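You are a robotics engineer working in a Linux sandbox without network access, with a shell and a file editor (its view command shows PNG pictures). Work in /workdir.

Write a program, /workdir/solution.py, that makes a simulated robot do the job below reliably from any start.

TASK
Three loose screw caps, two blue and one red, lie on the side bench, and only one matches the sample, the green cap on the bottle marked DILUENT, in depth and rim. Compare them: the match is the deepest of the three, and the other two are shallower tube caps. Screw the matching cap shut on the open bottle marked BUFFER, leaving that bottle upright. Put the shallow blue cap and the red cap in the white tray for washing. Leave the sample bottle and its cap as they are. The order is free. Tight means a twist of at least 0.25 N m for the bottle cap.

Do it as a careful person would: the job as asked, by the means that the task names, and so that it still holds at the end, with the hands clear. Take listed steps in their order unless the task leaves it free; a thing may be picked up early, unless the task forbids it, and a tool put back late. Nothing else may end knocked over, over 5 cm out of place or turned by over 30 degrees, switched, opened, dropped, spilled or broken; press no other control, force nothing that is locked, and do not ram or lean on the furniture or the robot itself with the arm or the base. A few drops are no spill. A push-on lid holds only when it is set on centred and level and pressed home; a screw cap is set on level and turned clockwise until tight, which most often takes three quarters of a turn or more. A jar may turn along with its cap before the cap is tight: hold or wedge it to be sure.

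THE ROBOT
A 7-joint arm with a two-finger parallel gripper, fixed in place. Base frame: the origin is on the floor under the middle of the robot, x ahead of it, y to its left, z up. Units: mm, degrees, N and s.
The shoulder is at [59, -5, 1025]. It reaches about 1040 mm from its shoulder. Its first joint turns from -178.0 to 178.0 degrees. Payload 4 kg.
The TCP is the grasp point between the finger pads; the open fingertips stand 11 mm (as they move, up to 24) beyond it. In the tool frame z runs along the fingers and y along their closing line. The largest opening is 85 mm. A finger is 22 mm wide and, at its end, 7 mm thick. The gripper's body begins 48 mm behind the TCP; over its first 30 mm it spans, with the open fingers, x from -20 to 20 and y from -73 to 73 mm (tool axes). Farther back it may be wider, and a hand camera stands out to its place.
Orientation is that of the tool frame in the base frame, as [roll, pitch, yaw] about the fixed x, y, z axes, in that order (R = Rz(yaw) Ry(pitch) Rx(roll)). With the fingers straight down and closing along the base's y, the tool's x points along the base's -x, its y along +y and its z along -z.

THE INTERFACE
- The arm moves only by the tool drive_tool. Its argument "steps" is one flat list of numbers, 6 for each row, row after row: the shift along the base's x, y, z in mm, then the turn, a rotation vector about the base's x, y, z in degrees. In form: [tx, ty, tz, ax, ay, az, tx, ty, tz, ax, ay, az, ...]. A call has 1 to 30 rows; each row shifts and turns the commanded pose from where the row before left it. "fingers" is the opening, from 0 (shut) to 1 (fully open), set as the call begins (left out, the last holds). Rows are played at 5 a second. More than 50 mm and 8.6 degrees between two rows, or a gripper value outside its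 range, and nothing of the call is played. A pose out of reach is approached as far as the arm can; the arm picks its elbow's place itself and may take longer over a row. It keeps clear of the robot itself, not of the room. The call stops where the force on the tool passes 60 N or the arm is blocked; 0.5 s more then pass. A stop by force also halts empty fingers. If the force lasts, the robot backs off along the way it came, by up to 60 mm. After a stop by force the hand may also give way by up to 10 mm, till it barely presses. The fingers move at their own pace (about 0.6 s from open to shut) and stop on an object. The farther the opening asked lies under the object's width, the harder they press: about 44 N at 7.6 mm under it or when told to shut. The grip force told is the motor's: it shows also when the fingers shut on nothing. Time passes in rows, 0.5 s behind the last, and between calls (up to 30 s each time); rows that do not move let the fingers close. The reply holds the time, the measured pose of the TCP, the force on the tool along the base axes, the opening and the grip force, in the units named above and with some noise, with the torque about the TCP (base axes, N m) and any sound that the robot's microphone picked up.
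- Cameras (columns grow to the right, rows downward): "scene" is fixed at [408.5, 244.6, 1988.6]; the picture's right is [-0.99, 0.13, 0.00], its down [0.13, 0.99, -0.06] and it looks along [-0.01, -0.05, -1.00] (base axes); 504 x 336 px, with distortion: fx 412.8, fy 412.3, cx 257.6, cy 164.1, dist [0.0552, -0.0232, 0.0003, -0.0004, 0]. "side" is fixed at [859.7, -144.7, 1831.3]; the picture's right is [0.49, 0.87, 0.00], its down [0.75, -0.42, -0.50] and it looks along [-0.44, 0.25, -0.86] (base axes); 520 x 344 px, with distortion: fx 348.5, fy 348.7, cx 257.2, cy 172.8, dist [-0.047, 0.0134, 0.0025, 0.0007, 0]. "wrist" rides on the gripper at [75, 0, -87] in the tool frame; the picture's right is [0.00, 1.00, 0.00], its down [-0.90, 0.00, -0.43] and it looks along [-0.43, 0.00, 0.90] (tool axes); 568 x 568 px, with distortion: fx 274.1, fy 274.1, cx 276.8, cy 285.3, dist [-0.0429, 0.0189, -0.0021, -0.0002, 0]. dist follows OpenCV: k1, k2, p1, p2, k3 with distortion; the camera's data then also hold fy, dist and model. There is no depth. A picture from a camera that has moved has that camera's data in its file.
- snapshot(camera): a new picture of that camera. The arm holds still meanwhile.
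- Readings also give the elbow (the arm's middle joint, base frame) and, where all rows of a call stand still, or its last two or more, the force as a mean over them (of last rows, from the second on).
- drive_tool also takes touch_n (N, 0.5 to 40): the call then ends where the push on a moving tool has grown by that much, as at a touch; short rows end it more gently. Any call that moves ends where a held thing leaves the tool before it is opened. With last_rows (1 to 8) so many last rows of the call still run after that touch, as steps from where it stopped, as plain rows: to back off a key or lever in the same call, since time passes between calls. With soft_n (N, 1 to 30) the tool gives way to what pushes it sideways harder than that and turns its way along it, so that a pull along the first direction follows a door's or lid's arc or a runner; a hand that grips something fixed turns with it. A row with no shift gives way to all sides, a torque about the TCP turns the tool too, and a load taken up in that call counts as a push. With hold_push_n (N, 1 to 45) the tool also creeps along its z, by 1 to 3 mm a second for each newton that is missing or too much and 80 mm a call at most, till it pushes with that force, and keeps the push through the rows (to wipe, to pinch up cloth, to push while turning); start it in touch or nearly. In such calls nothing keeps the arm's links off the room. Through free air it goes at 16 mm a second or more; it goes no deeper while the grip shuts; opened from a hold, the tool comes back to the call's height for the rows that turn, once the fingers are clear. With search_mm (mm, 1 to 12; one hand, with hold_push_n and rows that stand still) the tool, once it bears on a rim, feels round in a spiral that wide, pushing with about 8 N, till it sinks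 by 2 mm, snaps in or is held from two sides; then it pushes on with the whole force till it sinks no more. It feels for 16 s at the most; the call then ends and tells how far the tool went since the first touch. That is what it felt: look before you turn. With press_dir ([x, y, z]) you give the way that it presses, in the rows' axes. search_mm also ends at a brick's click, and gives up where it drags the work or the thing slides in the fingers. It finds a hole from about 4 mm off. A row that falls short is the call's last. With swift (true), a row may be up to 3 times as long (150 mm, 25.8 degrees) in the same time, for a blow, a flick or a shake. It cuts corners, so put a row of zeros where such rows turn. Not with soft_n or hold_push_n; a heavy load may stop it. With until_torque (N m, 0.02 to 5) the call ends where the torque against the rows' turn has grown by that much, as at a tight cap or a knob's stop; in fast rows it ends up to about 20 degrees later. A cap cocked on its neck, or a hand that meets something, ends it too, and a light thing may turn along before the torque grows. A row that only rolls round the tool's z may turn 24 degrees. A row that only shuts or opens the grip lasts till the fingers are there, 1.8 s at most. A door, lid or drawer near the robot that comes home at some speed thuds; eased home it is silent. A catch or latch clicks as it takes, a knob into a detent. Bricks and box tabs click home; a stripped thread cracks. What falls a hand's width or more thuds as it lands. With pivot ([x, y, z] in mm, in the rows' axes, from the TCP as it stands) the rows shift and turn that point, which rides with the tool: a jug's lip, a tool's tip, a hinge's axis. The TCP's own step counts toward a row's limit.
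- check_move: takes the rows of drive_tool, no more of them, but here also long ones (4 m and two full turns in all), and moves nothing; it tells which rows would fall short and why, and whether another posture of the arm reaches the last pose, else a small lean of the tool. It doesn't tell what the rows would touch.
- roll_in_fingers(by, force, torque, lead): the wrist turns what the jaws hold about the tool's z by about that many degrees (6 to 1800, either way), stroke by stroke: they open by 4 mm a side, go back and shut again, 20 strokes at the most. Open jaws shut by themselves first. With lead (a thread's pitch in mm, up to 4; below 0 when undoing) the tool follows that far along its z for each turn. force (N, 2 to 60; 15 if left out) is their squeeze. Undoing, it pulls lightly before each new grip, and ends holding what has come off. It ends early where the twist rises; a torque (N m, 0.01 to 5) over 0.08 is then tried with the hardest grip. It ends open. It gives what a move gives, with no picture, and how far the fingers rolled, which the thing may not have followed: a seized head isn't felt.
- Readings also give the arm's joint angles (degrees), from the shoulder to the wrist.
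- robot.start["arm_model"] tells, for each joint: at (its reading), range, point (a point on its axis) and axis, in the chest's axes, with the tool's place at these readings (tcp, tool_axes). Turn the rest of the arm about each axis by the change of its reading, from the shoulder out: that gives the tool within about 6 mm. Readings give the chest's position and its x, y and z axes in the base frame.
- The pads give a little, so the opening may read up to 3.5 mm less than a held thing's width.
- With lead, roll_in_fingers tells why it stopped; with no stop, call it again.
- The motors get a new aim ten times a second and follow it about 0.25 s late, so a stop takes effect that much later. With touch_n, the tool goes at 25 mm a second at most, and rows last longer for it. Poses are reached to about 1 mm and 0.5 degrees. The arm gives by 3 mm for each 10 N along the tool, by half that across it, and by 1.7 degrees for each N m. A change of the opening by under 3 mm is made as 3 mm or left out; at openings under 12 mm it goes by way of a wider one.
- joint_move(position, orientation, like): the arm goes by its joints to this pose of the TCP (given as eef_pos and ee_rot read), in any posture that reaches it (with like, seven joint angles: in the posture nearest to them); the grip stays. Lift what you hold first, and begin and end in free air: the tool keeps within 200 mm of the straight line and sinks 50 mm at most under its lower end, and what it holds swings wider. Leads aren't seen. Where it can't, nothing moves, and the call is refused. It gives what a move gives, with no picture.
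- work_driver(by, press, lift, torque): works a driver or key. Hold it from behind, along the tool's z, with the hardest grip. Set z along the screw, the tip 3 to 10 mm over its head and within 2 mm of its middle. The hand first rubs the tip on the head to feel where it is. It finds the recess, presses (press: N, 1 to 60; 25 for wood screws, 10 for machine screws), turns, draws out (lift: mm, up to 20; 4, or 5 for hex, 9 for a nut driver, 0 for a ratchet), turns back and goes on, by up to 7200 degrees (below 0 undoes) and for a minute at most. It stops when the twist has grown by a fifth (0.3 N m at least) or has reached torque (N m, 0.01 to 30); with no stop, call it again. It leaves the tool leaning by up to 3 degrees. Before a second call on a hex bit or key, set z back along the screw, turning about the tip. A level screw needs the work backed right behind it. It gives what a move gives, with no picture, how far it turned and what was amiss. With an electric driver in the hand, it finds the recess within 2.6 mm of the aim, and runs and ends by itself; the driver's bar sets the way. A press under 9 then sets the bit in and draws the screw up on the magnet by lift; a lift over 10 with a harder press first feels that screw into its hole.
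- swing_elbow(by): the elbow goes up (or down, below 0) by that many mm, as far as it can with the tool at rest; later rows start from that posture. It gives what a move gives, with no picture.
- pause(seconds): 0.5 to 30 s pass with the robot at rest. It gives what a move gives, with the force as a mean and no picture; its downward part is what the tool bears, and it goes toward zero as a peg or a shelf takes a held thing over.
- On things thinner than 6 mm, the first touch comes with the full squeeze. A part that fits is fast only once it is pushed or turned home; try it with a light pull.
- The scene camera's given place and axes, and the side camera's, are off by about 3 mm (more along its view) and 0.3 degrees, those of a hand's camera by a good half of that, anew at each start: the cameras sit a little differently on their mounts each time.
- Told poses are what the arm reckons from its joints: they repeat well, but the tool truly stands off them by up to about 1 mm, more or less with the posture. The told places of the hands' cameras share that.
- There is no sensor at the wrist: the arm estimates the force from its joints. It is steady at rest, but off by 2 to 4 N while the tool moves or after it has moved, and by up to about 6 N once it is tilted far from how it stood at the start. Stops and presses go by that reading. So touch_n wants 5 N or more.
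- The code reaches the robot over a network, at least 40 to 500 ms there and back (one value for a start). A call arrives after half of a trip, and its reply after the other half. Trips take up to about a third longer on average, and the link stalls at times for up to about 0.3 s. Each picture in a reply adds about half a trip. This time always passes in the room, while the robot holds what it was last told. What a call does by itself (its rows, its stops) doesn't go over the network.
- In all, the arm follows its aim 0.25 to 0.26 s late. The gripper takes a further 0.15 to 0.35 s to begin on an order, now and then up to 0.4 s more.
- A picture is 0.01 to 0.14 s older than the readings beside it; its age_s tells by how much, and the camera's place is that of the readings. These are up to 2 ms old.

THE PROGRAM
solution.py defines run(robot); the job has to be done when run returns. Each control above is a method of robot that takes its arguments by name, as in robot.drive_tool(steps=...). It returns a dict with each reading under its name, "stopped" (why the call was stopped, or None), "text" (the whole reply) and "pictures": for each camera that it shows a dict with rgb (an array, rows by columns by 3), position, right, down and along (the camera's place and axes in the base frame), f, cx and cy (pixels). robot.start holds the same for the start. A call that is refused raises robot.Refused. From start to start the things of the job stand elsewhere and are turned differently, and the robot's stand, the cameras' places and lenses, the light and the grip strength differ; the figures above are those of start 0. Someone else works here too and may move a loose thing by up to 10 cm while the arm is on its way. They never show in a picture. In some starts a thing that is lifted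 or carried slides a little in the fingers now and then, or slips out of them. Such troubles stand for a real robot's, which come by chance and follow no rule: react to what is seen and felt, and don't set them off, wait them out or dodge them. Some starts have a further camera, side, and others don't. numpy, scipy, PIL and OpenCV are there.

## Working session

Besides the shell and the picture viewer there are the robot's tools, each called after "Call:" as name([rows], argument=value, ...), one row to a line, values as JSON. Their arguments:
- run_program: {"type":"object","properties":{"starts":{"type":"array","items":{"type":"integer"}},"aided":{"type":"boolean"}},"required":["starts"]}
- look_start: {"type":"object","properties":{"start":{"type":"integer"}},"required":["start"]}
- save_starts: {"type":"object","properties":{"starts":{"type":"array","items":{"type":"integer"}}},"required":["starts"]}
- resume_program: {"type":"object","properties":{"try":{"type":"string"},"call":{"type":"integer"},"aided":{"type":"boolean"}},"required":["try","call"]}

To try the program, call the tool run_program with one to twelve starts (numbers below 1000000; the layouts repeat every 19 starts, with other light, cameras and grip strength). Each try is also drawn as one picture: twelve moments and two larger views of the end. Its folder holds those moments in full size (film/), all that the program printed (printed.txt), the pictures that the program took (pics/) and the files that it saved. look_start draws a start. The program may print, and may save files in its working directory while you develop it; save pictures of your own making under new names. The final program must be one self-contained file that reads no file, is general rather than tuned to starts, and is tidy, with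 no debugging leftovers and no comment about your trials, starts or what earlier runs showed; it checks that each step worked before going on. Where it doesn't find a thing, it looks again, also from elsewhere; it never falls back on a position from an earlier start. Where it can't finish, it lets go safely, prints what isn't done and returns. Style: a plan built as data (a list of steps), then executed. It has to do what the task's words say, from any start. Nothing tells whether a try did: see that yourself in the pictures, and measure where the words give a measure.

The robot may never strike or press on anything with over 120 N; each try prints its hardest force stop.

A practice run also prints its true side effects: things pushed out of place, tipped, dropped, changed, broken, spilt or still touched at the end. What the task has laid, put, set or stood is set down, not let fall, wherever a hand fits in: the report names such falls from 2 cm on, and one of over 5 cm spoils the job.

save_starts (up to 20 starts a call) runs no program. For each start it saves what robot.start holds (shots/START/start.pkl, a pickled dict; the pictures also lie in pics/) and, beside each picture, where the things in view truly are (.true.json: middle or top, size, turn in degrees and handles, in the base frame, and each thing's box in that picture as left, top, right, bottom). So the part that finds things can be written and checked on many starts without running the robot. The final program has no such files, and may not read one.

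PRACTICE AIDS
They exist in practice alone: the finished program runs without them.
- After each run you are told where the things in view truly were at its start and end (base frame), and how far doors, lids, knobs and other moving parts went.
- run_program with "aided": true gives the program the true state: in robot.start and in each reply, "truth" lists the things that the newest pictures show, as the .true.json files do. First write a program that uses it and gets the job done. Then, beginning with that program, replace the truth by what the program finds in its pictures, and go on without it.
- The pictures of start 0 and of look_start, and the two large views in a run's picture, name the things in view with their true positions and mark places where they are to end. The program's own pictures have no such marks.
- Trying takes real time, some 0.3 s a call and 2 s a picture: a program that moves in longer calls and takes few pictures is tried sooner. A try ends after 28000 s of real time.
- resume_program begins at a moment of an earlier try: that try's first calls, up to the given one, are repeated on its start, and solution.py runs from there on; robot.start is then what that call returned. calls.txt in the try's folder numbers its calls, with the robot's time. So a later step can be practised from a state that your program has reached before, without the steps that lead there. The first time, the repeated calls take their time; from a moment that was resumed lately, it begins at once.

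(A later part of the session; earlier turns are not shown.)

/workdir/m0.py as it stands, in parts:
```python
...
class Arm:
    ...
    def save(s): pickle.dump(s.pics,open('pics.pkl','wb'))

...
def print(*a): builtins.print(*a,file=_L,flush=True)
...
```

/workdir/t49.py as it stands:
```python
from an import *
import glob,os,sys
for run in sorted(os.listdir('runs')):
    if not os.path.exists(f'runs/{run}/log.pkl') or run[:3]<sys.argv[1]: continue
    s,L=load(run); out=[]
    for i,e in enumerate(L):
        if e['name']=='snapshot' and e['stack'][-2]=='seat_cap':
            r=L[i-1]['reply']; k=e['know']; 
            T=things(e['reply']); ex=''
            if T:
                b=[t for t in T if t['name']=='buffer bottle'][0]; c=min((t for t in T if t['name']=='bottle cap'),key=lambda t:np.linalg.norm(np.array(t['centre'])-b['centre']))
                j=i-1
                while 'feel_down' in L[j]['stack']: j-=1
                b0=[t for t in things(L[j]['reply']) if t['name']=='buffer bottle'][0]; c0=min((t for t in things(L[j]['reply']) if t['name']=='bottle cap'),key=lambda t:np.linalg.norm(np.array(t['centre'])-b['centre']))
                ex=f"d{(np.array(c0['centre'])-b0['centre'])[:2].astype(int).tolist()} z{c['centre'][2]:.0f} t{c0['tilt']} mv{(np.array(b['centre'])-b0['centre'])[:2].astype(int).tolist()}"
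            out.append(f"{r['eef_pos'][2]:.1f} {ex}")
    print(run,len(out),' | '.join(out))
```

Call:
run_program(starts=[92,93,94,95,96,97,98,88])

```text
start 92: the program ran to its end; ended at 560 s after 257 calls; force stops 0; side effects: none; picture: runs/047_start92/film.png
truly, at the start (base frame, mm): buffer bottle middle [555.0, 455.0, 966.0], turned -64.0 degrees; tall tube cap middle [629.0, 78.0, 906.0], turned -135.0 degrees; reagent reservoir middle [370.0, 433.0, 921.0], turned 62.0 degrees; tall tube cap middle [629.0, 191.0, 906.0], turned -135.0 degrees; diluent bottle middle [845.0, 79.0, 966.0], turned 83.0 degrees; bottle cap middle [516.0, 219.0, 908.0], turned -135.0 degrees
truly, at the end (base frame, mm): buffer bottle middle [554.0, 455.0, 966.0], turned -148.0 degrees; tall tube cap middle [359.0, 411.0, 910.0], turned -84.0 degrees; reagent reservoir middle [371.0, 433.0, 921.0], turned 62.0 degrees; tall tube cap middle [382.0, 453.0, 910.0], turned 13.0 degrees; diluent bottle middle [845.0, 79.0, 966.0], turned 83.0 degrees; bottle cap middle [845.0, 79.0, 1028.0], turned 83.0 degrees
truly, parts that move: stirrer plate stir dial turns from 0 (shut) to 180 (open) degrees: 0 at the start, 0 to 0 on the way, 0 at the end; stirrer plate heat dial turns from 270 (shut) to 0 (open) degrees: 270 at the start, 270 to 270 on the way, 270 at the end; bench cleaner bottle trigger turns from 0 (shut) to 20 (open) degrees: -0 at the start, -0 to -0 on the way, -0 at the end; lab balance tare button slides from 0 (shut) to 2 (open) mm: -0 at the start, -0 to -0 on the way, -0 at the end
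The cap took a twist of about 0.32 N m.
Done.

start 93: the program ran to its end; ended at 346 s after 217 calls; force stops 0; side effects: none; picture: runs/047_start93/film.png
truly, at the start (base frame, mm): buffer bottle middle [284.0, 175.0, 966.0], turned -129.0 degrees; tall tube cap middle [523.0, 42.0, 906.0], turned -135.0 degrees; reagent reservoir middle [202.0, 343.0, 921.0], turned 46.0 degrees; tall tube cap middle [523.0, 156.0, 906.0], turned -135.0 degrees; diluent bottle middle [740.0, 158.0, 966.0], turned 175.0 degrees; tall tube middle [357.0, 477.0, 959.0], turned -135.0 degrees; stirrer plate heat dial middle [480.0, 289.0, 950.0], turned to 270.0 degrees (shut 270.0, open 0.0); bottle cap middle [410.0, 184.0, 908.0], turned -135.0 degrees; tall tube stand middle [318.0, 516.0, 925.0], turned -135.0 degrees; stirrer plate stir dial middle [543.0, 225.0, 950.0], turned to 0.0 degrees (shut 0.0, open 180.0); tall tube middle [279.0, 555.0, 959.0], turned -135.0 degrees; stirrer plate middle [611.0, 357.0, 950.0], turned -45.0 degrees; conical flask middle [467.0, 580.0, 972.0], turned -45.0 degrees; sponge middle [85.0, 509.0, 916.0]; bench cleaner bottle middle [163.0, 686.0, 1012.0], turned -65.0 degrees
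truly, at the end (base frame, mm): buffer bottle middle [286.0, 175.0, 966.0], turned 147.0 degrees; tall tube cap middle [185.0, 324.0, 910.0], turned -94.0 degrees; reagent reservoir middle [202.0, 343.0, 921.0], turned 46.0 degrees; tall tube cap middle [219.0, 358.0, 910.0], turned -128.0 degrees; diluent bottle middle [740.0, 158.0, 966.0], turned 175.0 degrees; bottle cap middle [740.0, 158.0, 1028.0], turned 175.0 degrees; lab balance tare button middle [892.0, -84.0, 961.0], slid to -0.0 (shut 0.0, open 2.0); stirrer plate stir dial middle [543.0, 225.0, 950.0], turned to 0.0 degrees (shut 0.0, open 180.0); balance pan middle [934.0, 43.0, 993.0], turned -45.0 degrees; lab balance side door middle [1005.0, -29.0, 1092.0], slid to 0.0 (shut 0.0, open 108.0); bottle cap middle [286.0, 175.0, 1029.0], turned 28.0 degrees
truly, parts that move: stirrer plate heat dial turns from 270 (shut) to 0 (open) degrees: 270 at the start, 270 to 270 on the way, 270 at the end; stirrer plate stir dial turns from 0 (shut) to 180 (open) degrees: 0 at the start, 0 to 0 on the way, 0 at the end; lab balance tare button slides from 0 (shut) to 2 (open) mm: -0 at the start, -0 to -0 on the way, -0 at the end; bench cleaner bottle trigger turns from 0 (shut) to 20 (open) degrees: -0 at the start, -0 to -0 on the way, -0 at the end; lab balance side door slides from 0 (shut) to 108 (open) mm: 0 at the start, 0 to 0 on the way, 0 at the end
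The cap took a twist of about 0.32 N m.
Done.

start 94: the program ran to its end; ended at 369 s after 225 calls; force stops 0; side effects: none; picture: runs/047_start94/film.png
truly, at the start (base frame, mm): buffer bottle middle [418.0, 436.0, 966.0], turned -36.0 degrees; tall tube cap middle [629.0, 148.0, 906.0], turned -135.0 degrees; reagent reservoir middle [262.0, 470.0, 921.0], turned 111.0 degrees; tall tube cap middle [629.0, 262.0, 906.0], turned -135.0 degrees; diluent bottle middle [825.0, 165.0, 966.0], turned -62.0 degrees; bottle cap middle [516.0, 290.0, 908.0], turned -135.0 degrees; stirrer plate heat dial middle [586.0, 395.0, 950.0], turned to 270.0 degrees (shut 270.0, open 0.0); stirrer plate stir dial middle [649.0, 331.0, 950.0], turned to 0.0 degrees (shut 0.0, open 180.0); tall tube middle [463.0, 583.0, 959.0], turned -135.0 degrees; tall tube stand middle [424.0, 622.0, 925.0], turned -135.0 degrees; stirrer plate middle [717.0, 463.0, 950.0], turned -45.0 degrees
truly, at the end (base frame, mm): buffer bottle middle [419.0, 432.0, 966.0], turned -121.0 degrees; tall tube cap middle [271.0, 448.0, 910.0], turned -9.0 degrees; reagent reservoir middle [262.0, 470.0, 921.0], turned 111.0 degrees; tall tube cap middle [253.0, 492.0, 910.0], turned -98.0 degrees; diluent bottle middle [825.0, 165.0, 966.0], turned -62.0 degrees; bottle cap middle [825.0, 165.0, 1028.0], turned -62.0 degrees
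truly, parts that move: stirrer plate heat dial turns from 270 (shut) to 0 (open) degrees: 270 at the start, 270 to 270 on the way, 270 at the end; stirrer plate stir dial turns from 0 (shut) to 180 (open) degrees: 0 at the start, 0 to 0 on the way, 0 at the end; bench cleaner bottle trigger turns from 0 (shut) to 20 (open) degrees: -0 at the start, -0 to -0 on the way, -0 at the end
The cap took a twist of about 0.33 N m.
Done.

start 95: the program ran to its end; ended at 357 s after 223 calls; force stops 0; side effects: none; picture: runs/047_start95/film.png
truly, at the start (base frame, mm): buffer bottle middle [428.0, 267.0, 966.0], turned -29.0 degrees; tall tube cap middle [629.0, 78.0, 906.0], turned -135.0 degrees; reagent reservoir middle [298.0, 442.0, 921.0], turned -30.0 degrees; tall tube cap middle [629.0, 191.0, 906.0], turned -135.0 degrees; diluent bottle middle [729.0, -43.0, 966.0], turned -31.0 degrees; sponge middle [191.0, 545.0, 916.0]; tall tube middle [463.0, 513.0, 959.0], turned -135.0 degrees; tall tube middle [385.0, 591.0, 959.0], turned -135.0 degrees; tall tube stand middle [424.0, 552.0, 925.0], turned -135.0 degrees; bottle cap middle [516.0, 219.0, 908.0], turned -135.0 degrees; stirrer plate heat dial middle [586.0, 324.0, 950.0], turned to 270.0 degrees (shut 270.0, open 0.0); bench cleaner bottle middle [269.0, 721.0, 1012.0], turned -65.0 degrees
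truly, at the end (base frame, mm): buffer bottle middle [428.0, 263.0, 966.0], turned -113.0 degrees; tall tube cap middle [319.0, 428.0, 910.0], turned -174.0 degrees; reagent reservoir middle [298.0, 442.0, 921.0], turned -30.0 degrees; tall tube cap middle [277.0, 453.0, 910.0], turned -34.0 degrees; diluent bottle middle [729.0, -43.0, 966.0], turned -31.0 degrees; bottle cap middle [729.0, -43.0, 1028.0], turned -31.0 degrees
truly, parts that move: stirrer plate heat dial turns from 270 (shut) to 0 (open) degrees: 270 at the start, 270 to 270 on the way, 270 at the end; stirrer plate stir dial turns from 0 (shut) to 180 (open) degrees: 0 at the start, 0 to 0 on the way, 0 at the end; bench cleaner bottle trigger turns from 0 (shut) to 20 (open) degrees: -0 at the start, -0 to -0 on the way, -0 at the end; lab balance tare button slides from 0 (shut) to 2 (open) mm: -0 at the start, -0 to -0 on the way, -0 at the end
The cap took a twist of about 0.32 N m.
Done.

start 96: the program ran to its end; ended at 375 s after 227 calls; force stops 0; side effects: none; picture: runs/047_start96/film.png
truly, at the start (base frame, mm): buffer bottle middle [385.0, 332.0, 966.0], turned 111.0 degrees; tall tube cap middle [559.0, 149.0, 906.0], turned -135.0 degrees; reagent reservoir middle [275.0, 507.0, 921.0], turned 62.0 degrees; tall tube cap middle [559.0, 262.0, 906.0], turned -135.0 degrees; diluent bottle middle [665.0, 119.0, 966.0], turned 33.0 degrees; bottle cap middle [445.0, 290.0, 908.0], turned -135.0 degrees; stirrer plate heat dial middle [515.0, 395.0, 950.0], turned to 270.0 degrees (shut 270.0, open 0.0); tall tube middle [392.0, 583.0, 959.0], turned -135.0 degrees; sponge middle [120.0, 615.0, 916.0]; tall tube middle [315.0, 661.0, 959.0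], turned -135.0 degrees; tall tube stand middle [353.0, 622.0, 925.0], turned -135.0 degrees; stirrer plate stir dial middle [579.0, 331.0, 950.0], turned to 0.0 degrees (shut 0.0, open 180.0)
truly, at the end (base frame, mm): buffer bottle middle [388.0, 329.0, 966.0], turned 27.0 degrees; tall tube cap middle [265.0, 485.0, 910.0], turned -99.0 degrees; reagent reservoir middle [275.0, 507.0, 921.0], turned 62.0 degrees; tall tube cap middle [286.0, 527.0, 910.0], turned -141.0 degrees; diluent bottle middle [665.0, 119.0, 966.0], turned 33.0 degrees; bottle cap middle [665.0, 119.0, 1028.0], turned 33.0 degrees; stirrer plate stir dial middle [579.0, 331.0, 950.0], turned to 0.0 degrees (shut 0.0, open 180.0); bottle cap middle [388.0, 329.0, 1029.0], turned 57.0 degrees; lab balance tare button middle [927.0, 22.0, 961.0], slid to -0.0 (shut 0.0, open 2.0)
truly, parts that move: stirrer plate heat dial turns from 270 (shut) to 0 (open) degrees: 270 at the start, 270 to 270 on the way, 270 at the end; stirrer plate stir dial turns from 0 (shut) to 180 (open) degrees: 0 at the start, 0 to 0 on the way, 0 at the end; lab balance tare button slides from 0 (shut) to 2 (open) mm: -0 at the start, -0 to -0 on the way, -0 at the end; bench cleaner bottle trigger turns from 0 (shut) to 20 (open) degrees: -0 at the start, -0 to -0 on the way, -0 at the end
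The cap took a twist of about 0.35 N m.
Done.

start 97: the program ran to its end; ended at 400 s after 222 calls; force stops 0; side effects: none; picture: runs/047_start97/film.png
truly, at the start (base frame, mm): buffer bottle middle [407.0, 141.0, 966.0], turned -108.0 degrees; tall tube cap middle [594.0, -28.0, 906.0], turned -135.0 degrees; reagent reservoir middle [319.0, 326.0, 921.0], turned 132.0 degrees; tall tube cap middle [594.0, 85.0, 906.0], turned -135.0 degrees; diluent bottle middle [681.0, -59.0, 966.0], turned -101.0 degrees; bottle cap middle [481.0, 113.0, 908.0], turned -135.0 degrees; stirrer plate heat dial middle [550.0, 218.0, 950.0], turned to 270.0 degrees (shut 270.0, open 0.0); stirrer plate stir dial middle [614.0, 155.0, 950.0], turned to 0.0 degrees (shut 0.0, open 180.0); tall tube middle [428.0, 407.0, 959.0], turned -135.0 degrees; tall tube stand middle [389.0, 446.0, 925.0], turned -135.0 degrees; tall tube middle [350.0, 484.0, 959.0], turned -135.0 degrees; bottle cap middle [681.0, -59.0, 1028.0], turned -101.0 degrees; stirrer plate middle [682.0, 286.0, 950.0], turned -45.0 degrees; sponge middle [155.0, 438.0, 916.0]
truly, at the end (base frame, mm): buffer bottle middle [409.0, 140.0, 966.0], turned 168.0 degrees; tall tube cap middle [335.0, 308.0, 910.0], turned -26.0 degrees; reagent reservoir middle [319.0, 326.0, 921.0], turned 132.0 degrees; tall tube cap middle [303.0, 343.0, 910.0], turned -44.0 degrees; diluent bottle middle [681.0, -59.0, 966.0], turned -101.0 degrees; bottle cap middle [681.0, -59.0, 1028.0], turned -101.0 degrees
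truly, parts that move: stirrer plate heat dial turns from 270 (shut) to 0 (open) degrees: 270 at the start, 270 to 270 on the way, 270 at the end; stirrer plate stir dial turns from 0 (shut) to 180 (open) degrees: 0 at the start, 0 to 0 on the way, 0 at the end; bench cleaner bottle trigger turns from 0 (shut) to 20 (open) degrees: -0 at the start, -0 to -0 on the way, -0 at the end; lab balance tare button slides from 0 (shut) to 2 (open) mm: -0 at the start, -0 to -0 on the way, -0 at the end
The cap took a twist of about 0.31 N m.
Done.

start 98: the program ran to its end; ended at 439 s after 222 calls; force stops 0; side effects: none; picture: runs/047_start98/film.png
truly, at the start (base frame, mm): buffer bottle middle [331.0, 236.0, 966.0], turned 114.0 degrees; tall tube cap middle [594.0, 43.0, 906.0], turned -135.0 degrees; reagent reservoir middle [298.0, 445.0, 921.0], turned -41.0 degrees; tall tube cap middle [594.0, 156.0, 906.0], turned -135.0 degrees; diluent bottle middle [533.0, 108.0, 966.0], turned -5.0 degrees; bottle cap middle [533.0, 108.0, 1028.0], turned -5.0 degrees; bottle cap middle [481.0, 184.0, 908.0], turned -135.0 degrees; stirrer plate heat dial middle [550.0, 289.0, 950.0], turned to 270.0 degrees (shut 270.0, open 0.0); stirrer plate stir dial middle [614.0, 225.0, 950.0], turned to 0.0 degrees (shut 0.0, open 180.0); tall tube middle [428.0, 477.0, 959.0], turned -135.0 degrees
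truly, at the end (base frame, mm): buffer bottle middle [334.0, 239.0, 966.0], turned 29.0 degrees; tall tube cap middle [316.0, 428.0, 910.0], turned 9.0 degrees; reagent reservoir middle [298.0, 445.0, 921.0], turned -41.0 degrees; tall tube cap middle [280.0, 461.0, 910.0], turned -82.0 degrees; diluent bottle middle [533.0, 108.0, 966.0], turned -5.0 degrees; bottle cap middle [533.0, 108.0, 1028.0], turned -5.0 degrees; stirrer plate stir dial middle [614.0, 225.0, 950.0], turned to 0.0 degrees (shut 0.0, open 180.0)
truly, parts that move: stirrer plate heat dial turns from 270 (shut) to 0 (open) degrees: 270 at the start, 270 to 270 on the way, 270 at the end; stirrer plate stir dial turns from 0 (shut) to 180 (open) degrees: 0 at the start, 0 to 0 on the way, 0 at the end; bench cleaner bottle trigger turns from 0 (shut) to 20 (open) degrees: -0 at the start, -0 to -0 on the way, -0 at the end; lab balance tare button slides from 0 (shut) to 2 (open) mm: -0 at the start, -0 to -0 on the way, -0 at the end
The cap took a twist of about 0.33 N m.
Done.

start 88: the program ran to its end; ended at 415 s after 227 calls; force stops 0; side effects: none; picture: runs/047_start88/film.png
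truly, at the start (base frame, mm): buffer bottle middle [350.0, 275.0, 966.0], turned 174.0 degrees; tall tube cap middle [559.0, 78.0, 906.0], turned -135.0 degrees; reagent reservoir middle [231.0, 408.0, 921.0], turned -89.0 degrees; tall tube cap middle [559.0, 191.0, 906.0], turned -135.0 degrees; diluent bottle middle [808.0, 344.0, 966.0], turned -143.0 degrees; bottle cap middle [445.0, 219.0, 908.0], turned -135.0 degrees; stirrer plate stir dial middle [579.0, 261.0, 950.0], turned to 0.0 degrees (shut 0.0, open 180.0); stirrer plate heat dial middle [515.0, 324.0, 950.0], turned to 270.0 degrees (shut 270.0, open 0.0)
truly, at the end (base frame, mm): buffer bottle middle [353.0, 276.0, 966.0], turned 90.0 degrees; tall tube cap middle [233.0, 384.0, 910.0], turned -63.0 degrees; reagent reservoir middle [231.0, 408.0, 921.0], turned -89.0 degrees; tall tube cap middle [232.0, 431.0, 910.0], turned 41.0 degrees; diluent bottle middle [808.0, 344.0, 966.0], turned -143.0 degrees; stirrer plate stir dial middle [579.0, 261.0, 950.0], turned to 0.0 degrees (shut 0.0, open 180.0); lab balance tare button middle [927.0, -48.0, 961.0], slid to -0.0 (shut 0.0, open 2.0); bottle cap middle [353.0, 276.0, 1029.0], turned 42.0 degrees
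truly, parts that move: stirrer plate stir dial turns from 0 (shut) to 180 (open) degrees: 0 at the start, 0 to 0 on the way, 0 at the end; stirrer plate heat dial turns from 270 (shut) to 0 (open) degrees: 270 at the start, 270 to 270 on the way, 270 at the end; lab balance tare button slides from 0 (shut) to 2 (open) mm: -0 at the start, -0 to -0 on the way, -0 at the end; bench cleaner bottle trigger turns from 0 (shut) to 20 (open) degrees: -0 at the start, -0 to -0 on the way, -0 at the end
The cap took a twist of about 0.29 N m.
Done.
```

```bash
cd /workdir && python t49.py 047; for d in runs/047_*; do echo $d $(cat $d/mem.txt); done; python - <<'E'
import ast,re
src=open('main.py').read()
t=ast.parse(src)
names=set()
for n in ast.walk(t):
    if isinstance(n,(ast.FunctionDef,ast.ClassDef)): names.add(n.name)
for n in t.body:
    if isinstance(n,ast.Assign):
        for x in ast.walk(n.targets[0]):
            if isinstance(x,ast.Name): names.add(x.id)
for nm in sorted(names):
    if len(re.findall(r'\b'+nm+r'\b',src))<2: print('unused',nm)
for a in sorted(set(re.findall(r'self\.(\w+)',src))):
    if len(re.findall(r'\b'+a+r'\b',src))<2: print('unused attr',a)
E
grep -n -i -E "start [0-9]|trial|debug|earlier|layout|truth|open\(" main.py
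```

```text
047_start88 1 1042.0 
047_start92 1 1049.2 
047_start93 1 1049.4 
047_start94 1 1050.3 
047_start95 1 1049.8 
047_start96 1 1049.2 
047_start97 1 1048.8 
047_start98 1 1048.6 
runs/047_start88 352 MB 35 s
runs/047_start92 359 MB 37 s
runs/047_start93 352 MB 35 s
runs/047_start94 352 MB 35 s
runs/047_start95 351 MB 35 s
runs/047_start96 353 MB 38 s
runs/047_start97 352 MB 37 s
runs/047_start98 352 MB 35 s
unused run
435:def lies_open(view, xy, top):
928:                cap.open_up = lies_open(view, cap.xy, cap.top)
```

View /workdir/runs/047_start92/film.png

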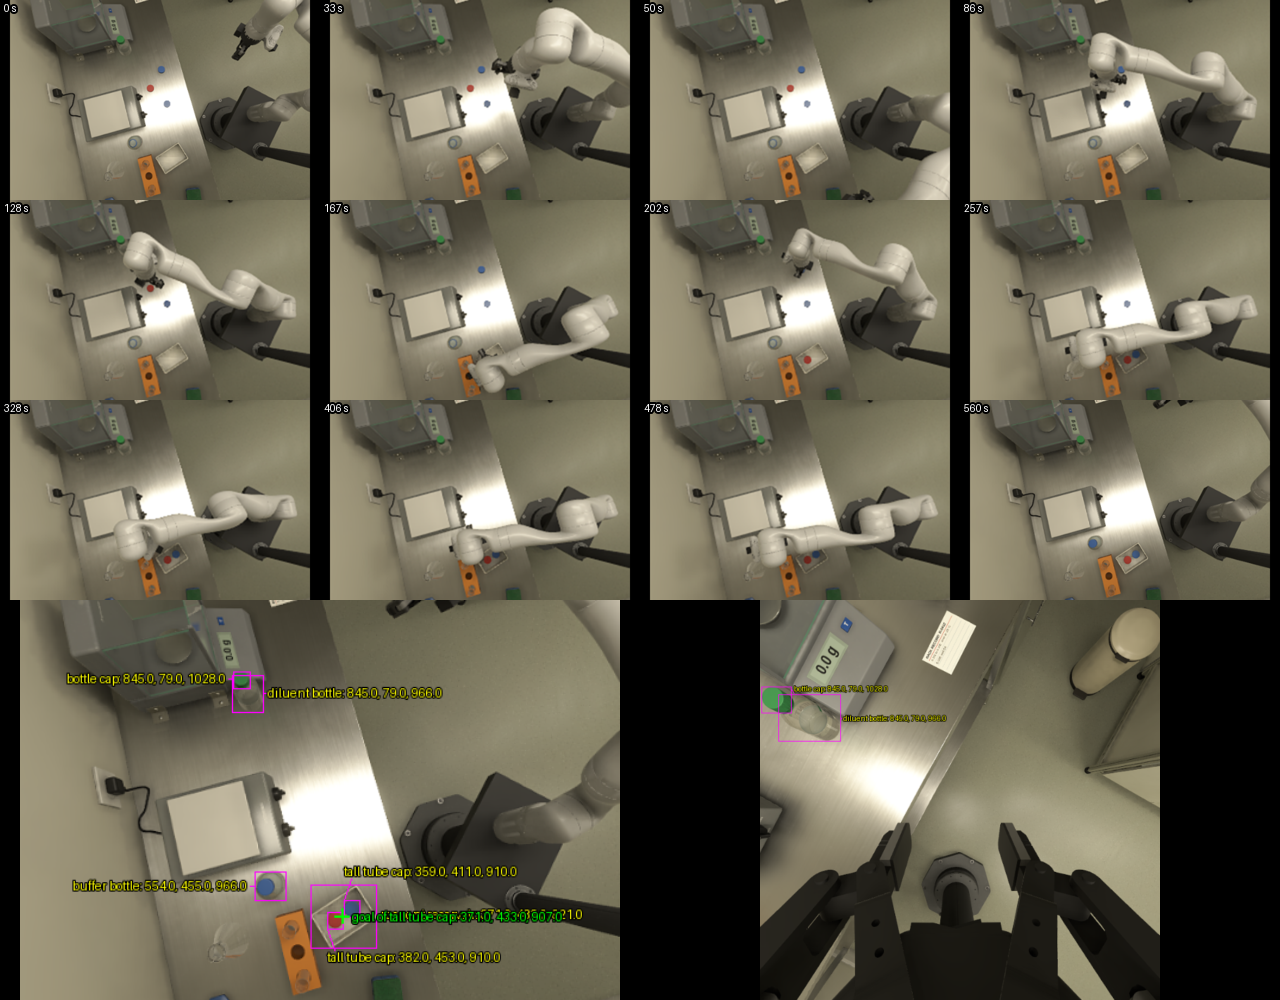

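```bash
cd /workdir && cp main.py main_v7.py && cp main.py solution.py && tail -5 solution.py
```

```text
        look_over(job)
        undone = [step.name for step in PLAN if not step.done(job)]
        if not undone:
            break
    print("Not done: " + "; ".join(undone) + "." if undone else "Done.")
```

Call:
run_program(starts=[1003,20417,3158,47231,555019,6802,71344,888123])

```text
start 1003: the program ran to its end; ended at 359 s after 223 calls; force stops 0; side effects: none; picture: runs/048_start1003/film.png
truly, at the start (base frame, mm): buffer bottle middle [529.0, 356.0, 966.0], turned 105.0 degrees; tall tube cap middle [594.0, -28.0, 906.0], turned -135.0 degrees; reagent reservoir middle [372.0, 294.0, 921.0], turned 120.0 degrees; tall tube cap middle [594.0, 85.0, 906.0], turned -135.0 degrees; diluent bottle middle [693.0, -97.0, 966.0], turned 31.0 degrees; sponge middle [155.0, 438.0, 916.0]; tall tube middle [350.0, 484.0, 959.0], turned -135.0 degrees; tall tube middle [428.0, 407.0, 959.0], turned -135.0 degrees; bench cleaner bottle middle [233.0, 615.0, 1012.0], turned -65.0 degrees; tall tube stand middle [389.0, 446.0, 925.0], turned -135.0 degrees; bench cloth middle [7.0, 612.0, 901.0], its own corners [[3.0, 756.0, 901.0], [-133.0, 613.0, 901.0], [10.0, 475.0, 901.0], [146.0, 618.0, 901.0]], 100% lying open; stirrer plate heat dial middle [550.0, 218.0, 950.0], turned to 270.0 degrees (shut 270.0, open 0.0); bottle cap middle [481.0, 113.0, 908.0], turned -135.0 degrees; conical flask middle [537.0, 509.0, 972.0], turned -45.0 degrees
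truly, at the end (base frame, mm): buffer bottle middle [529.0, 359.0, 966.0], turned 21.0 degrees; tall tube cap middle [384.0, 273.0, 910.0], turned -23.0 degrees; reagent reservoir middle [372.0, 294.0, 921.0], turned 120.0 degrees; tall tube cap middle [360.0, 315.0, 910.0], turned -74.0 degrees; diluent bottle middle [693.0, -97.0, 966.0], turned 31.0 degrees; bottle cap middle [693.0, -97.0, 1028.0], turned 31.0 degrees
truly, parts that move: stirrer plate heat dial turns from 270 (shut) to 0 (open) degrees: 270 at the start, 270 to 270 on the way, 270 at the end; stirrer plate stir dial turns from 0 (shut) to 180 (open) degrees: 0 at the start, 0 to 0 on the way, 0 at the end; bench cleaner bottle trigger turns from 0 (shut) to 20 (open) degrees: -0 at the start, -0 to -0 on the way, -0 at the end; lab balance tare button slides from 0 (shut) to 2 (open) mm: -0 at the start, -0 to -0 on the way, -0 at the end
The cap took a twist of about 0.36 N m.
Done.

start 20417: the program ran to its end; ended at 399 s after 228 calls; force stops 0; side effects: none; picture: runs/048_start20417/film.png
truly, at the start (base frame, mm): buffer bottle middle [305.0, 296.0, 966.0], turned -56.0 degrees; tall tube cap middle [629.0, 78.0, 906.0], turned -135.0 degrees; reagent reservoir middle [421.0, 352.0, 921.0], turned -31.0 degrees; tall tube cap middle [629.0, 191.0, 906.0], turned -135.0 degrees; diluent bottle middle [876.0, 309.0, 966.0], turned 134.0 degrees; bottle cap middle [516.0, 219.0, 908.0], turned -135.0 degrees; stirrer plate heat dial middle [586.0, 324.0, 950.0], turned to 270.0 degrees (shut 270.0, open 0.0); stirrer plate stir dial middle [649.0, 261.0, 950.0], turned to 0.0 degrees (shut 0.0, open 180.0); tall tube middle [463.0, 513.0, 959.0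], turned -135.0 degrees
truly, at the end (base frame, mm): buffer bottle middle [309.0, 297.0, 966.0], turned -140.0 degrees; tall tube cap middle [401.0, 364.0, 910.0], turned -174.0 degrees; reagent reservoir middle [421.0, 352.0, 921.0], turned -31.0 degrees; tall tube cap middle [443.0, 340.0, 910.0], turned 136.0 degrees; diluent bottle middle [876.0, 309.0, 966.0], turned 134.0 degrees
truly, parts that move: stirrer plate heat dial turns from 270 (shut) to 0 (open) degrees: 270 at the start, 270 to 270 on the way, 270 at the end; stirrer plate stir dial turns from 0 (shut) to 180 (open) degrees: 0 at the start, 0 to 0 on the way, 0 at the end; bench cleaner bottle trigger turns from 0 (shut) to 20 (open) degrees: -0 at the start, -0 to -0 on the way, -0 at the end; lab balance tare button slides from 0 (shut) to 2 (open) mm: -0 at the start, -0 to -0 on the way, -0 at the end
The cap took a twist of about 0.40 N m.
Done.

start 3158: the program ran to its end; ended at 529 s after 268 calls; force stops 0; side effects: none; picture: runs/048_start3158/film.png
truly, at the start (base frame, mm): buffer bottle middle [555.0, 449.0, 966.0], turned 104.0 degrees; tall tube cap middle [629.0, 78.0, 906.0], turned -135.0 degrees; reagent reservoir middle [289.0, 363.0, 921.0], turned -113.0 degrees; tall tube cap middle [629.0, 191.0, 906.0], turned -135.0 degrees; diluent bottle middle [958.0, 252.0, 966.0], turned 154.0 degrees; sponge middle [191.0, 544.0, 916.0]; tall tube middle [385.0, 590.0, 959.0], turned -135.0 degrees; tall tube middle [463.0, 513.0, 959.0], turned -135.0 degrees; tall tube stand middle [424.0, 552.0, 925.0], turned -135.0 degrees; bottle cap middle [516.0, 219.0, 908.0], turned -135.0 degrees; bench cleaner bottle middle [269.0, 721.0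, 1012.0], turned -65.0 degrees
truly, at the end (base frame, mm): buffer bottle middle [557.0, 450.0, 966.0], turned 20.0 degrees; tall tube cap middle [281.0, 339.0, 910.0], turned -76.0 degrees; reagent reservoir middle [289.0, 363.0, 921.0], turned -113.0 degrees; tall tube cap middle [300.0, 383.0, 910.0], turned 17.0 degrees; diluent bottle middle [958.0, 252.0, 966.0], turned 154.0 degrees
truly, parts that move: stirrer plate heat dial turns from 270 (shut) to 0 (open) degrees: 270 at the start, 270 to 270 on the way, 270 at the end; stirrer plate stir dial turns from 0 (shut) to 180 (open) degrees: 0 at the start, 0 to 0 on the way, 0 at the end; bench cleaner bottle trigger turns from 0 (shut) to 20 (open) degrees: -0 at the start, -0 to -0 on the way, -0 at the end
The cap took a twist of about 0.34 N m.
Done.

start 47231: the program ran to its end; ended at 478 s after 257 calls; force stops 0; side effects: none; picture: runs/048_start47231/film.png
truly, at the start (base frame, mm): buffer bottle middle [555.0, 455.0, 966.0], turned -64.0 degrees; tall tube cap middle [629.0, 78.0, 906.0], turned -135.0 degrees; reagent reservoir middle [370.0, 433.0, 921.0], turned 62.0 degrees; tall tube cap middle [629.0, 191.0, 906.0], turned -135.0 degrees; diluent bottle middle [845.0, 79.0, 966.0], turned 83.0 degrees; bottle cap middle [516.0, 219.0, 908.0], turned -135.0 degrees; tall tube middle [463.0, 513.0, 959.0], turned -135.0 degrees; stirrer plate heat dial middle [586.0, 324.0, 950.0], turned to 270.0 degrees (shut 270.0, open 0.0); tall tube middle [385.0, 591.0, 959.0], turned -135.0 degrees; tall tube stand middle [424.0, 552.0, 925.0], turned -135.0 degrees; stirrer plate stir dial middle [649.0, 261.0, 950.0], turned to 0.0 degrees (shut 0.0, open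 180.0); sponge middle [191.0, 545.0, 916.0]
truly, at the end (base frame, mm): buffer bottle middle [557.0, 455.0, 966.0], turned -148.0 degrees; tall tube cap middle [383.0, 454.0, 910.0], turned -81.0 degrees; reagent reservoir middle [371.0, 433.0, 921.0], turned 62.0 degrees; tall tube cap middle [361.0, 410.0, 910.0], turned 19.0 degrees; diluent bottle middle [845.0, 79.0, 966.0], turned 83.0 degrees; bottle cap middle [845.0, 79.0, 1028.0], turned 83.0 degrees
truly, parts that move: stirrer plate heat dial turns from 270 (shut) to 0 (open) degrees: 270 at the start, 270 to 270 on the way, 270 at the end; stirrer plate stir dial turns from 0 (shut) to 180 (open) degrees: 0 at the start, 0 to 0 on the way, 0 at the end; bench cleaner bottle trigger turns from 0 (shut) to 20 (open) degrees: -0 at the start, -0 to -0 on the way, -0 at the end; lab balance tare button slides from 0 (shut) to 2 (open) mm: -0 at the start, -0 to -0 on the way, -0 at the end
The cap took a twist of about 0.30 N m.
Done.

start 555019: the program ran to its end; ended at 412 s after 225 calls; force stops 0; side effects: none; picture: runs/048_start555019/film.png
truly, at the start (base frame, mm): buffer bottle middle [353.0, 400.0, 966.0], turned 82.0 degrees; tall tube cap middle [453.0, 43.0, 906.0], turned -135.0 degrees; reagent reservoir middle [145.0, 340.0, 921.0], turned 54.0 degrees; tall tube cap middle [453.0, 156.0, 906.0], turned -135.0 degrees; diluent bottle middle [639.0, 38.0, 966.0], turned -68.0 degrees; bottle cap middle [339.0, 184.0, 908.0], turned -135.0 degrees; stirrer plate stir dial middle [473.0, 225.0, 950.0], turned to 0.0 degrees (shut 0.0, open 180.0); stirrer plate heat dial middle [409.0, 289.0, 950.0], turned to 270.0 degrees (shut 270.0, open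 0.0); bottle cap middle [639.0, 38.0, 1028.0], turned -68.0 degrees; stirrer plate middle [541.0, 357.0, 950.0], turned -45.0 degrees; tall tube middle [286.0, 477.0, 959.0], turned -135.0 degrees
truly, at the end (base frame, mm): buffer bottle middle [356.0, 400.0, 966.0], turned -3.0 degrees; tall tube cap middle [133.0, 320.0, 910.0], turned -77.0 degrees; reagent reservoir middle [145.0, 340.0, 921.0], turned 54.0 degrees; tall tube cap middle [160.0, 358.0, 910.0], turned -126.0 degrees; diluent bottle middle [639.0, 38.0, 966.0], turned -68.0 degrees; bottle cap middle [639.0, 38.0, 1028.0], turned -68.0 degrees; lab balance tare button middle [821.0, -84.0, 961.0], slid to -0.0 (shut 0.0, open 2.0); lab balance side door middle [935.0, -29.0, 1092.0], slid to 0.0 (shut 0.0, open 108.0); balance pan middle [864.0, 44.0, 993.0], turned -45.0 degrees; rack record card middle [778.0, -283.0, 900.0], turned -43.0 degrees
truly, parts that move: stirrer plate stir dial turns from 0 (shut) to 180 (open) degrees: 0 at the start, 0 to 0 on the way, 0 at the end; stirrer plate heat dial turns from 270 (shut) to 0 (open) degrees: 270 at the start, 270 to 270 on the way, 270 at the end; lab balance tare button slides from 0 (shut) to 2 (open) mm: -0 at the start, -0 to -0 on the way, -0 at the end; lab balance side door slides from 0 (shut) to 108 (open) mm: 0 at the start, 0 to 0 on the way, 0 at the end; bench cleaner bottle trigger turns from 0 (shut) to 20 (open) degrees: -0 at the start, -0 to -0 on the way, -0 at the end
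The cap took a twist of about 0.45 N m.
Done.

start 6802: the program ran to its end; ended at 366 s after 218 calls; force stops 0; side effects: none; picture: runs/048_start6802/film.png
truly, at the start (base frame, mm): buffer bottle middle [429.0, 267.0, 966.0], turned -29.0 degrees; tall tube cap middle [629.0, 78.0, 906.0], turned -135.0 degrees; reagent reservoir middle [298.0, 442.0, 921.0], turned -30.0 degrees; tall tube cap middle [629.0, 191.0, 906.0], turned -135.0 degrees; diluent bottle middle [729.0, -43.0, 966.0], turned -31.0 degrees; bottle cap middle [516.0, 219.0, 908.0], turned -135.0 degrees; stirrer plate heat dial middle [586.0, 324.0, 950.0], turned to 270.0 degrees (shut 270.0, open 0.0); stirrer plate stir dial middle [649.0, 261.0, 950.0], turned to 0.0 degrees (shut 0.0, open 180.0); tall tube middle [463.0, 513.0, 959.0], turned -135.0 degrees; tall tube stand middle [424.0, 552.0, 925.0], turned -135.0 degrees; tall tube middle [385.0, 590.0, 959.0], turned -135.0 degrees; stirrer plate middle [717.0, 392.0, 950.0], turned -45.0 degrees; sponge middle [191.0, 544.0, 916.0]
truly, at the end (base frame, mm): buffer bottle middle [432.0, 266.0, 966.0], turned -113.0 degrees; tall tube cap middle [319.0, 430.0, 910.0], turned -179.0 degrees; reagent reservoir middle [298.0, 442.0, 921.0], turned -30.0 degrees; tall tube cap middle [277.0, 454.0, 910.0], turned 102.0 degrees; diluent bottle middle [729.0, -43.0, 966.0], turned -31.0 degrees; bottle cap middle [729.0, -43.0, 1028.0], turned -31.0 degrees; bottle cap middle [432.0, 266.0, 1029.0], turned 37.0 degrees
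truly, parts that move: stirrer plate heat dial turns from 270 (shut) to 0 (open) degrees: 270 at the start, 270 to 270 on the way, 270 at the end; stirrer plate stir dial turns from 0 (shut) to 180 (open) degrees: 0 at the start, 0 to 0 on the way, 0 at the end; bench cleaner bottle trigger turns from 0 (shut) to 20 (open) degrees: -0 at the start, -0 to -0 on the way, -0 at the end; lab balance tare button slides from 0 (shut) to 2 (open) mm: -0 at the start, -0 to -0 on the way, -0 at the end
The cap took a twist of about 0.34 N m.
Done.

start 71344: the program ran to its end; ended at 378 s after 222 calls; force stops 0; side effects: none; picture: runs/048_start71344/film.png
truly, at the start (base frame, mm): buffer bottle middle [418.0, 436.0, 966.0], turned -36.0 degrees; tall tube cap middle [629.0, 149.0, 906.0], turned -135.0 degrees; reagent reservoir middle [262.0, 470.0, 921.0], turned 111.0 degrees; tall tube cap middle [629.0, 262.0, 906.0], turned -135.0 degrees; diluent bottle middle [825.0, 165.0, 966.0], turned -62.0 degrees; bottle cap middle [516.0, 290.0, 908.0], turned -135.0 degrees
truly, at the end (base frame, mm): buffer bottle middle [420.0, 433.0, 966.0], turned -121.0 degrees; tall tube cap middle [271.0, 448.0, 910.0], turned -41.0 degrees; reagent reservoir middle [262.0, 471.0, 921.0], turned 111.0 degrees; tall tube cap middle [254.0, 493.0, 910.0], turned -94.0 degrees; diluent bottle middle [825.0, 165.0, 966.0], turned -62.0 degrees; bottle cap middle [825.0, 165.0, 1028.0], turned -62.0 degrees
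truly, parts that move: stirrer plate stir dial turns from 0 (shut) to 180 (open) degrees: 0 at the start, 0 to 0 on the way, 0 at the end; stirrer plate heat dial turns from 270 (shut) to 0 (open) degrees: 270 at the start, 270 to 270 on the way, 270 at the end; bench cleaner bottle trigger turns from 0 (shut) to 20 (open) degrees: -0 at the start, -0 to -0 on the way, -0 at the end; lab balance tare button slides from 0 (shut) to 2 (open) mm: -0 at the start, -0 to -0 on the way, -0 at the end
The cap took a twist of about 0.32 N m.
Done.

start 888123: the program ran to its end; ended at 550 s after 320 calls; force stops 0; side effects: none; picture: runs/048_start888123/film.png
truly, at the start (base frame, mm): buffer bottle middle [591.0, 508.0, 966.0], turned -147.0 degrees; tall tube cap middle [665.0, 113.0, 906.0], turned -135.0 degrees; reagent reservoir middle [347.0, 527.0, 921.0], turned -150.0 degrees; tall tube cap middle [665.0, 226.0, 906.0], turned -135.0 degrees; diluent bottle middle [963.0, 246.0, 966.0], turned 16.0 degrees; bottle cap middle [551.0, 255.0, 908.0], turned -135.0 degrees; stirrer plate stir dial middle [685.0, 296.0, 950.0], turned to 0.0 degrees (shut 0.0, open 180.0); stirrer plate heat dial middle [621.0, 360.0, 950.0], turned to 270.0 degrees (shut 270.0, open 0.0)
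truly, at the end (base frame, mm): buffer bottle middle [591.0, 508.0, 966.0], turned 125.0 degrees; tall tube cap middle [369.0, 538.0, 910.0], turned -124.0 degrees; reagent reservoir middle [347.0, 527.0, 921.0], turned -150.0 degrees; tall tube cap middle [328.0, 513.0, 910.0], turned -146.0 degrees; diluent bottle middle [963.0, 246.0, 966.0], turned 16.0 degrees
truly, parts that move: stirrer plate stir dial turns from 0 (shut) to 180 (open) degrees: 0 at the start, 0 to 0 on the way, 0 at the end; stirrer plate heat dial turns from 270 (shut) to 0 (open) degrees: 270 at the start, 270 to 270 on the way, 270 at the end; bench cleaner bottle trigger turns from 0 (shut) to 20 (open) degrees: -0 at the start, -0 to -0 on the way, -0 at the end; lab balance tare button slides from 0 (shut) to 2 (open) mm: -0 at the start, -0 to -0 on the way, -0 at the end
The cap took a twist of about 0.37 N m.
Trying to stand the bottle back in its place: a blue cap is not where it should be.
Done.
```

View /workdir/runs/048_start888123/film.png

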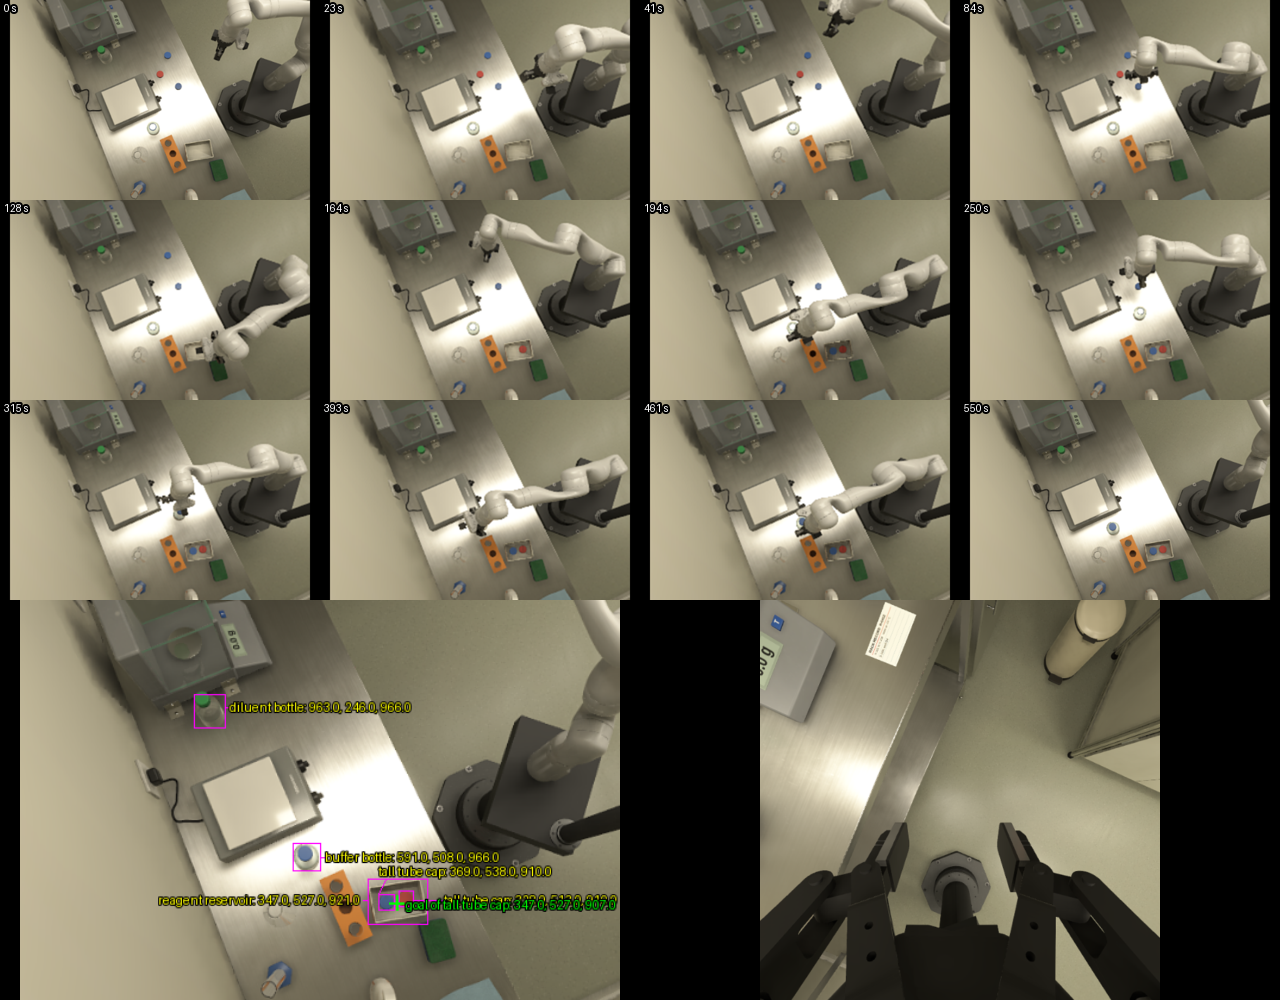

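```bash
cd /workdir/runs/048_start888123 && ls . pics | head -150 | tr '\n' ' '; echo; cut -c1-170 calls.txt | sed -n 195,290p
```

```text
.: calls.txt film film.png pics printed.txt solution.py  pics: 000_scene.json 000_scene.png 000_side.json 000_side.png 000_wrist.json 000_wrist.png 007_wrist.json 007_wrist.png 009_wrist.json 009_wrist.png 011_wrist.json 011_wrist.png 013_wrist.json 013_wrist.png 016_wrist.json 016_wrist.png 018_wrist.json 018_wrist.png 020_wrist.json 020_wrist.png 022_wrist.json 022_wrist.png 025_wrist.json 025_wrist.png 027_wrist.json 027_wrist.png 029_wrist.json 029_wrist.png 031_wrist.json 031_wrist.png 034_wrist.json 034_wrist.png 036_wrist.json 036_wrist.png 039_wrist.json 039_wrist.png 041_wrist.json 041_wrist.png 043_wrist.json 043_wrist.png 045_wrist.json 045_wrist.png 048_wrist.json 048_wrist.png 050_wrist.json 050_wrist.png 053_wrist.json 053_wrist.png 056_wrist.json 056_wrist.png 058_wrist.json 058_wrist.png 061_wrist.json 061_wrist.png 063_wrist.json 063_wrist.png 066_wrist.json 066_wrist.png 070_wrist.json 070_wrist.png 073_wrist.json 073_wrist.png 084_wrist.json 084_wrist.png 095_wrist.json 095_wrist.png 098_wrist.json 098_wrist.png 101_wrist.json 101_wrist.png 111_wrist.json 111_wrist.png 122_wrist.json 122_wrist.png 124_wrist.json 124_wrist.png 127_wrist.json 127_wrist.png 142_wrist.json 142_wrist.png 145_wrist.json 145_wrist.png 147_wrist.json 147_wrist.png 149_wrist.json 149_wrist.png 153_wrist.json 153_wrist.png 155_wrist.json 155_wrist.png 165_wrist.json 165_wrist.png 170_wrist.json 170_wrist.png 187_wrist.json 187_wrist.png 189_wrist.json 189_wrist.png 229_wrist.json 229_wrist.png 232_wrist.json 232_wrist.png 246_wrist.json 246_wrist.png 249_wrist.json 249_wrist.png 252_wrist.json 252_wrist.png 255_wrist.json 255_wrist.png 257_wrist.json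 257_wrist.png 259_wrist.json 259_wrist.png 261_wrist.json 261_wrist.png 263_wrist.json 263_wrist.png 265_wrist.json 265_wrist.png 267_wrist.json 267_wrist.png 269_wrist.json 269_wrist.png 271_wrist.json 271_wrist.png 273_wrist.json 273_wrist.png 275_wrist.json 275_wrist.png 277_wrist.json 277_wrist.png 279_wrist.json 279_wrist.png 282_wrist.json 282_wrist.png 284_wrist.json 284_wrist.png 286_wrist.json 286_wrist.png 288_wrist.json 
195 365.4 s drive_tool
196 366.9 s drive_tool
197 367.0 s snapshot
198 372.7 s drive_tool
199 372.8 s snapshot
200 374.1 s drive_tool
201 377.2 s drive_tool
202 378.4 s drive_tool
203 380.7 s drive_tool
204 382.4 s drive_tool
205 384.2 s drive_tool
206 390.7 s drive_tool
207 392.9 s drive_tool
208 394.9 s drive_tool
209 396.1 s drive_tool
210 397.3 s drive_tool
211 400.5 s drive_tool
212 400.6 s snapshot
213 402.0 s drive_tool
214 407.0 s drive_tool
215 407.1 s snapshot
216 411.2 s joint_move
217 412.4 s drive_tool
218 412.5 s snapshot
219 413.8 s drive_tool
220 413.9 s snapshot
221 415.1 s drive_tool
222 415.2 s snapshot
223 416.6 s drive_tool
224 416.7 s snapshot
225 418.0 s drive_tool
226 418.1 s snapshot
227 419.4 s drive_tool
228 419.4 s snapshot
229 421.5 s drive_tool
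230 421.6 s snapshot
231 423.6 s drive_tool
232 423.7 s snapshot
233 425.1 s drive_tool
234 425.2 s snapshot
235 426.4 s drive_tool
236 426.5 s snapshot
237 427.8 s drive_tool
238 427.9 s snapshot
239 429.2 s drive_tool
240 429.3 s snapshot
241 430.7 s drive_tool
242 430.8 s snapshot
243 435.1 s drive_tool
244 435.2 s snapshot
245 437.5 s drive_tool
246 437.6 s snapshot
247 439.1 s drive_tool
248 439.2 s snapshot
249 440.6 s drive_tool
250 440.7 s snapshot
251 442.2 s drive_tool
252 442.3 s snapshot
253 443.8 s drive_tool
254 443.9 s snapshot
255 453.4 s drive_tool
256 453.5 s snapshot
257 459.3 s drive_tool
258 460.9 s drive_tool
259 460.9 s snapshot
260 470.4 s drive_tool
261 470.5 s snapshot
262 476.2 s drive_tool
263 476.3 s snapshot
264 477.2 s drive_tool
265 480.4 s drive_tool
266 481.4 s drive_tool
267 483.7 s drive_tool
268 484.9 s drive_tool
269 486.5 s drive_tool
270 489.2 s drive_tool
271 492.6 s drive_tool
272 494.4 s drive_tool
273 495.8 s drive_tool
274 496.8 s drive_tool
275 500.0 s drive_tool
276 500.1 s snapshot
277 505.9 s drive_tool
278 506.0 s snapshot
279 507.5 s drive_tool
280 512.0 s drive_tool
281 512.1 s snapshot
282 513.3 s drive_tool
283 513.4 s snapshot
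284 514.7 s drive_tool
285 514.8 s snapshot
286 516.1 s drive_tool
287 516.2 s snapshot
288 517.5 s drive_tool
289 517.5 s snapshot
290 519.6 s drive_tool
```

```bash
cd /workdir && python - <<'E'
from PIL import Image
d='runs/048_start888123/pics/'
ims=[Image.open(d+f'{n}_wrist.png').convert('RGB') for n in ('246','249')]
W=Image.new('RGB',(1136,568))
for i,im in enumerate(ims): W.paste(im,(568*i,0))
W.save('v/s888123.png')
E
cat runs/048_start888123/pics/249_wrist.json; echo; cat runs/048_start888123/pics/246_wrist.json
```

```text
{"position": [441.5, -207.5, 1333.6], "right": [-0.9404, 0.3107, -0.1385], "down": [0.2275, 0.8773, 0.4226], "along": [0.2528, 0.3659, -0.8956], "f": 274.1, "cx": 276.8, "cy": 285.3, "fy": 274.1, "dist": [-0.0429, 0.0189, -0.0021, -0.0002, 0], "model": "radial", "age_s": 0.045}
{"position": [591.3, 469.9, 1168.2], "right": [-0.6329, -0.6925, -0.3462], "down": [-0.7674, 0.5021, 0.3989], "along": [-0.1024, 0.5181, -0.8491], "f": 274.1, "cx": 276.8, "cy": 285.3, "fy": 274.1, "dist": [-0.0429, 0.0189, -0.0021, -0.0002, 0], "model": "radial", "age_s": 0.044}
```

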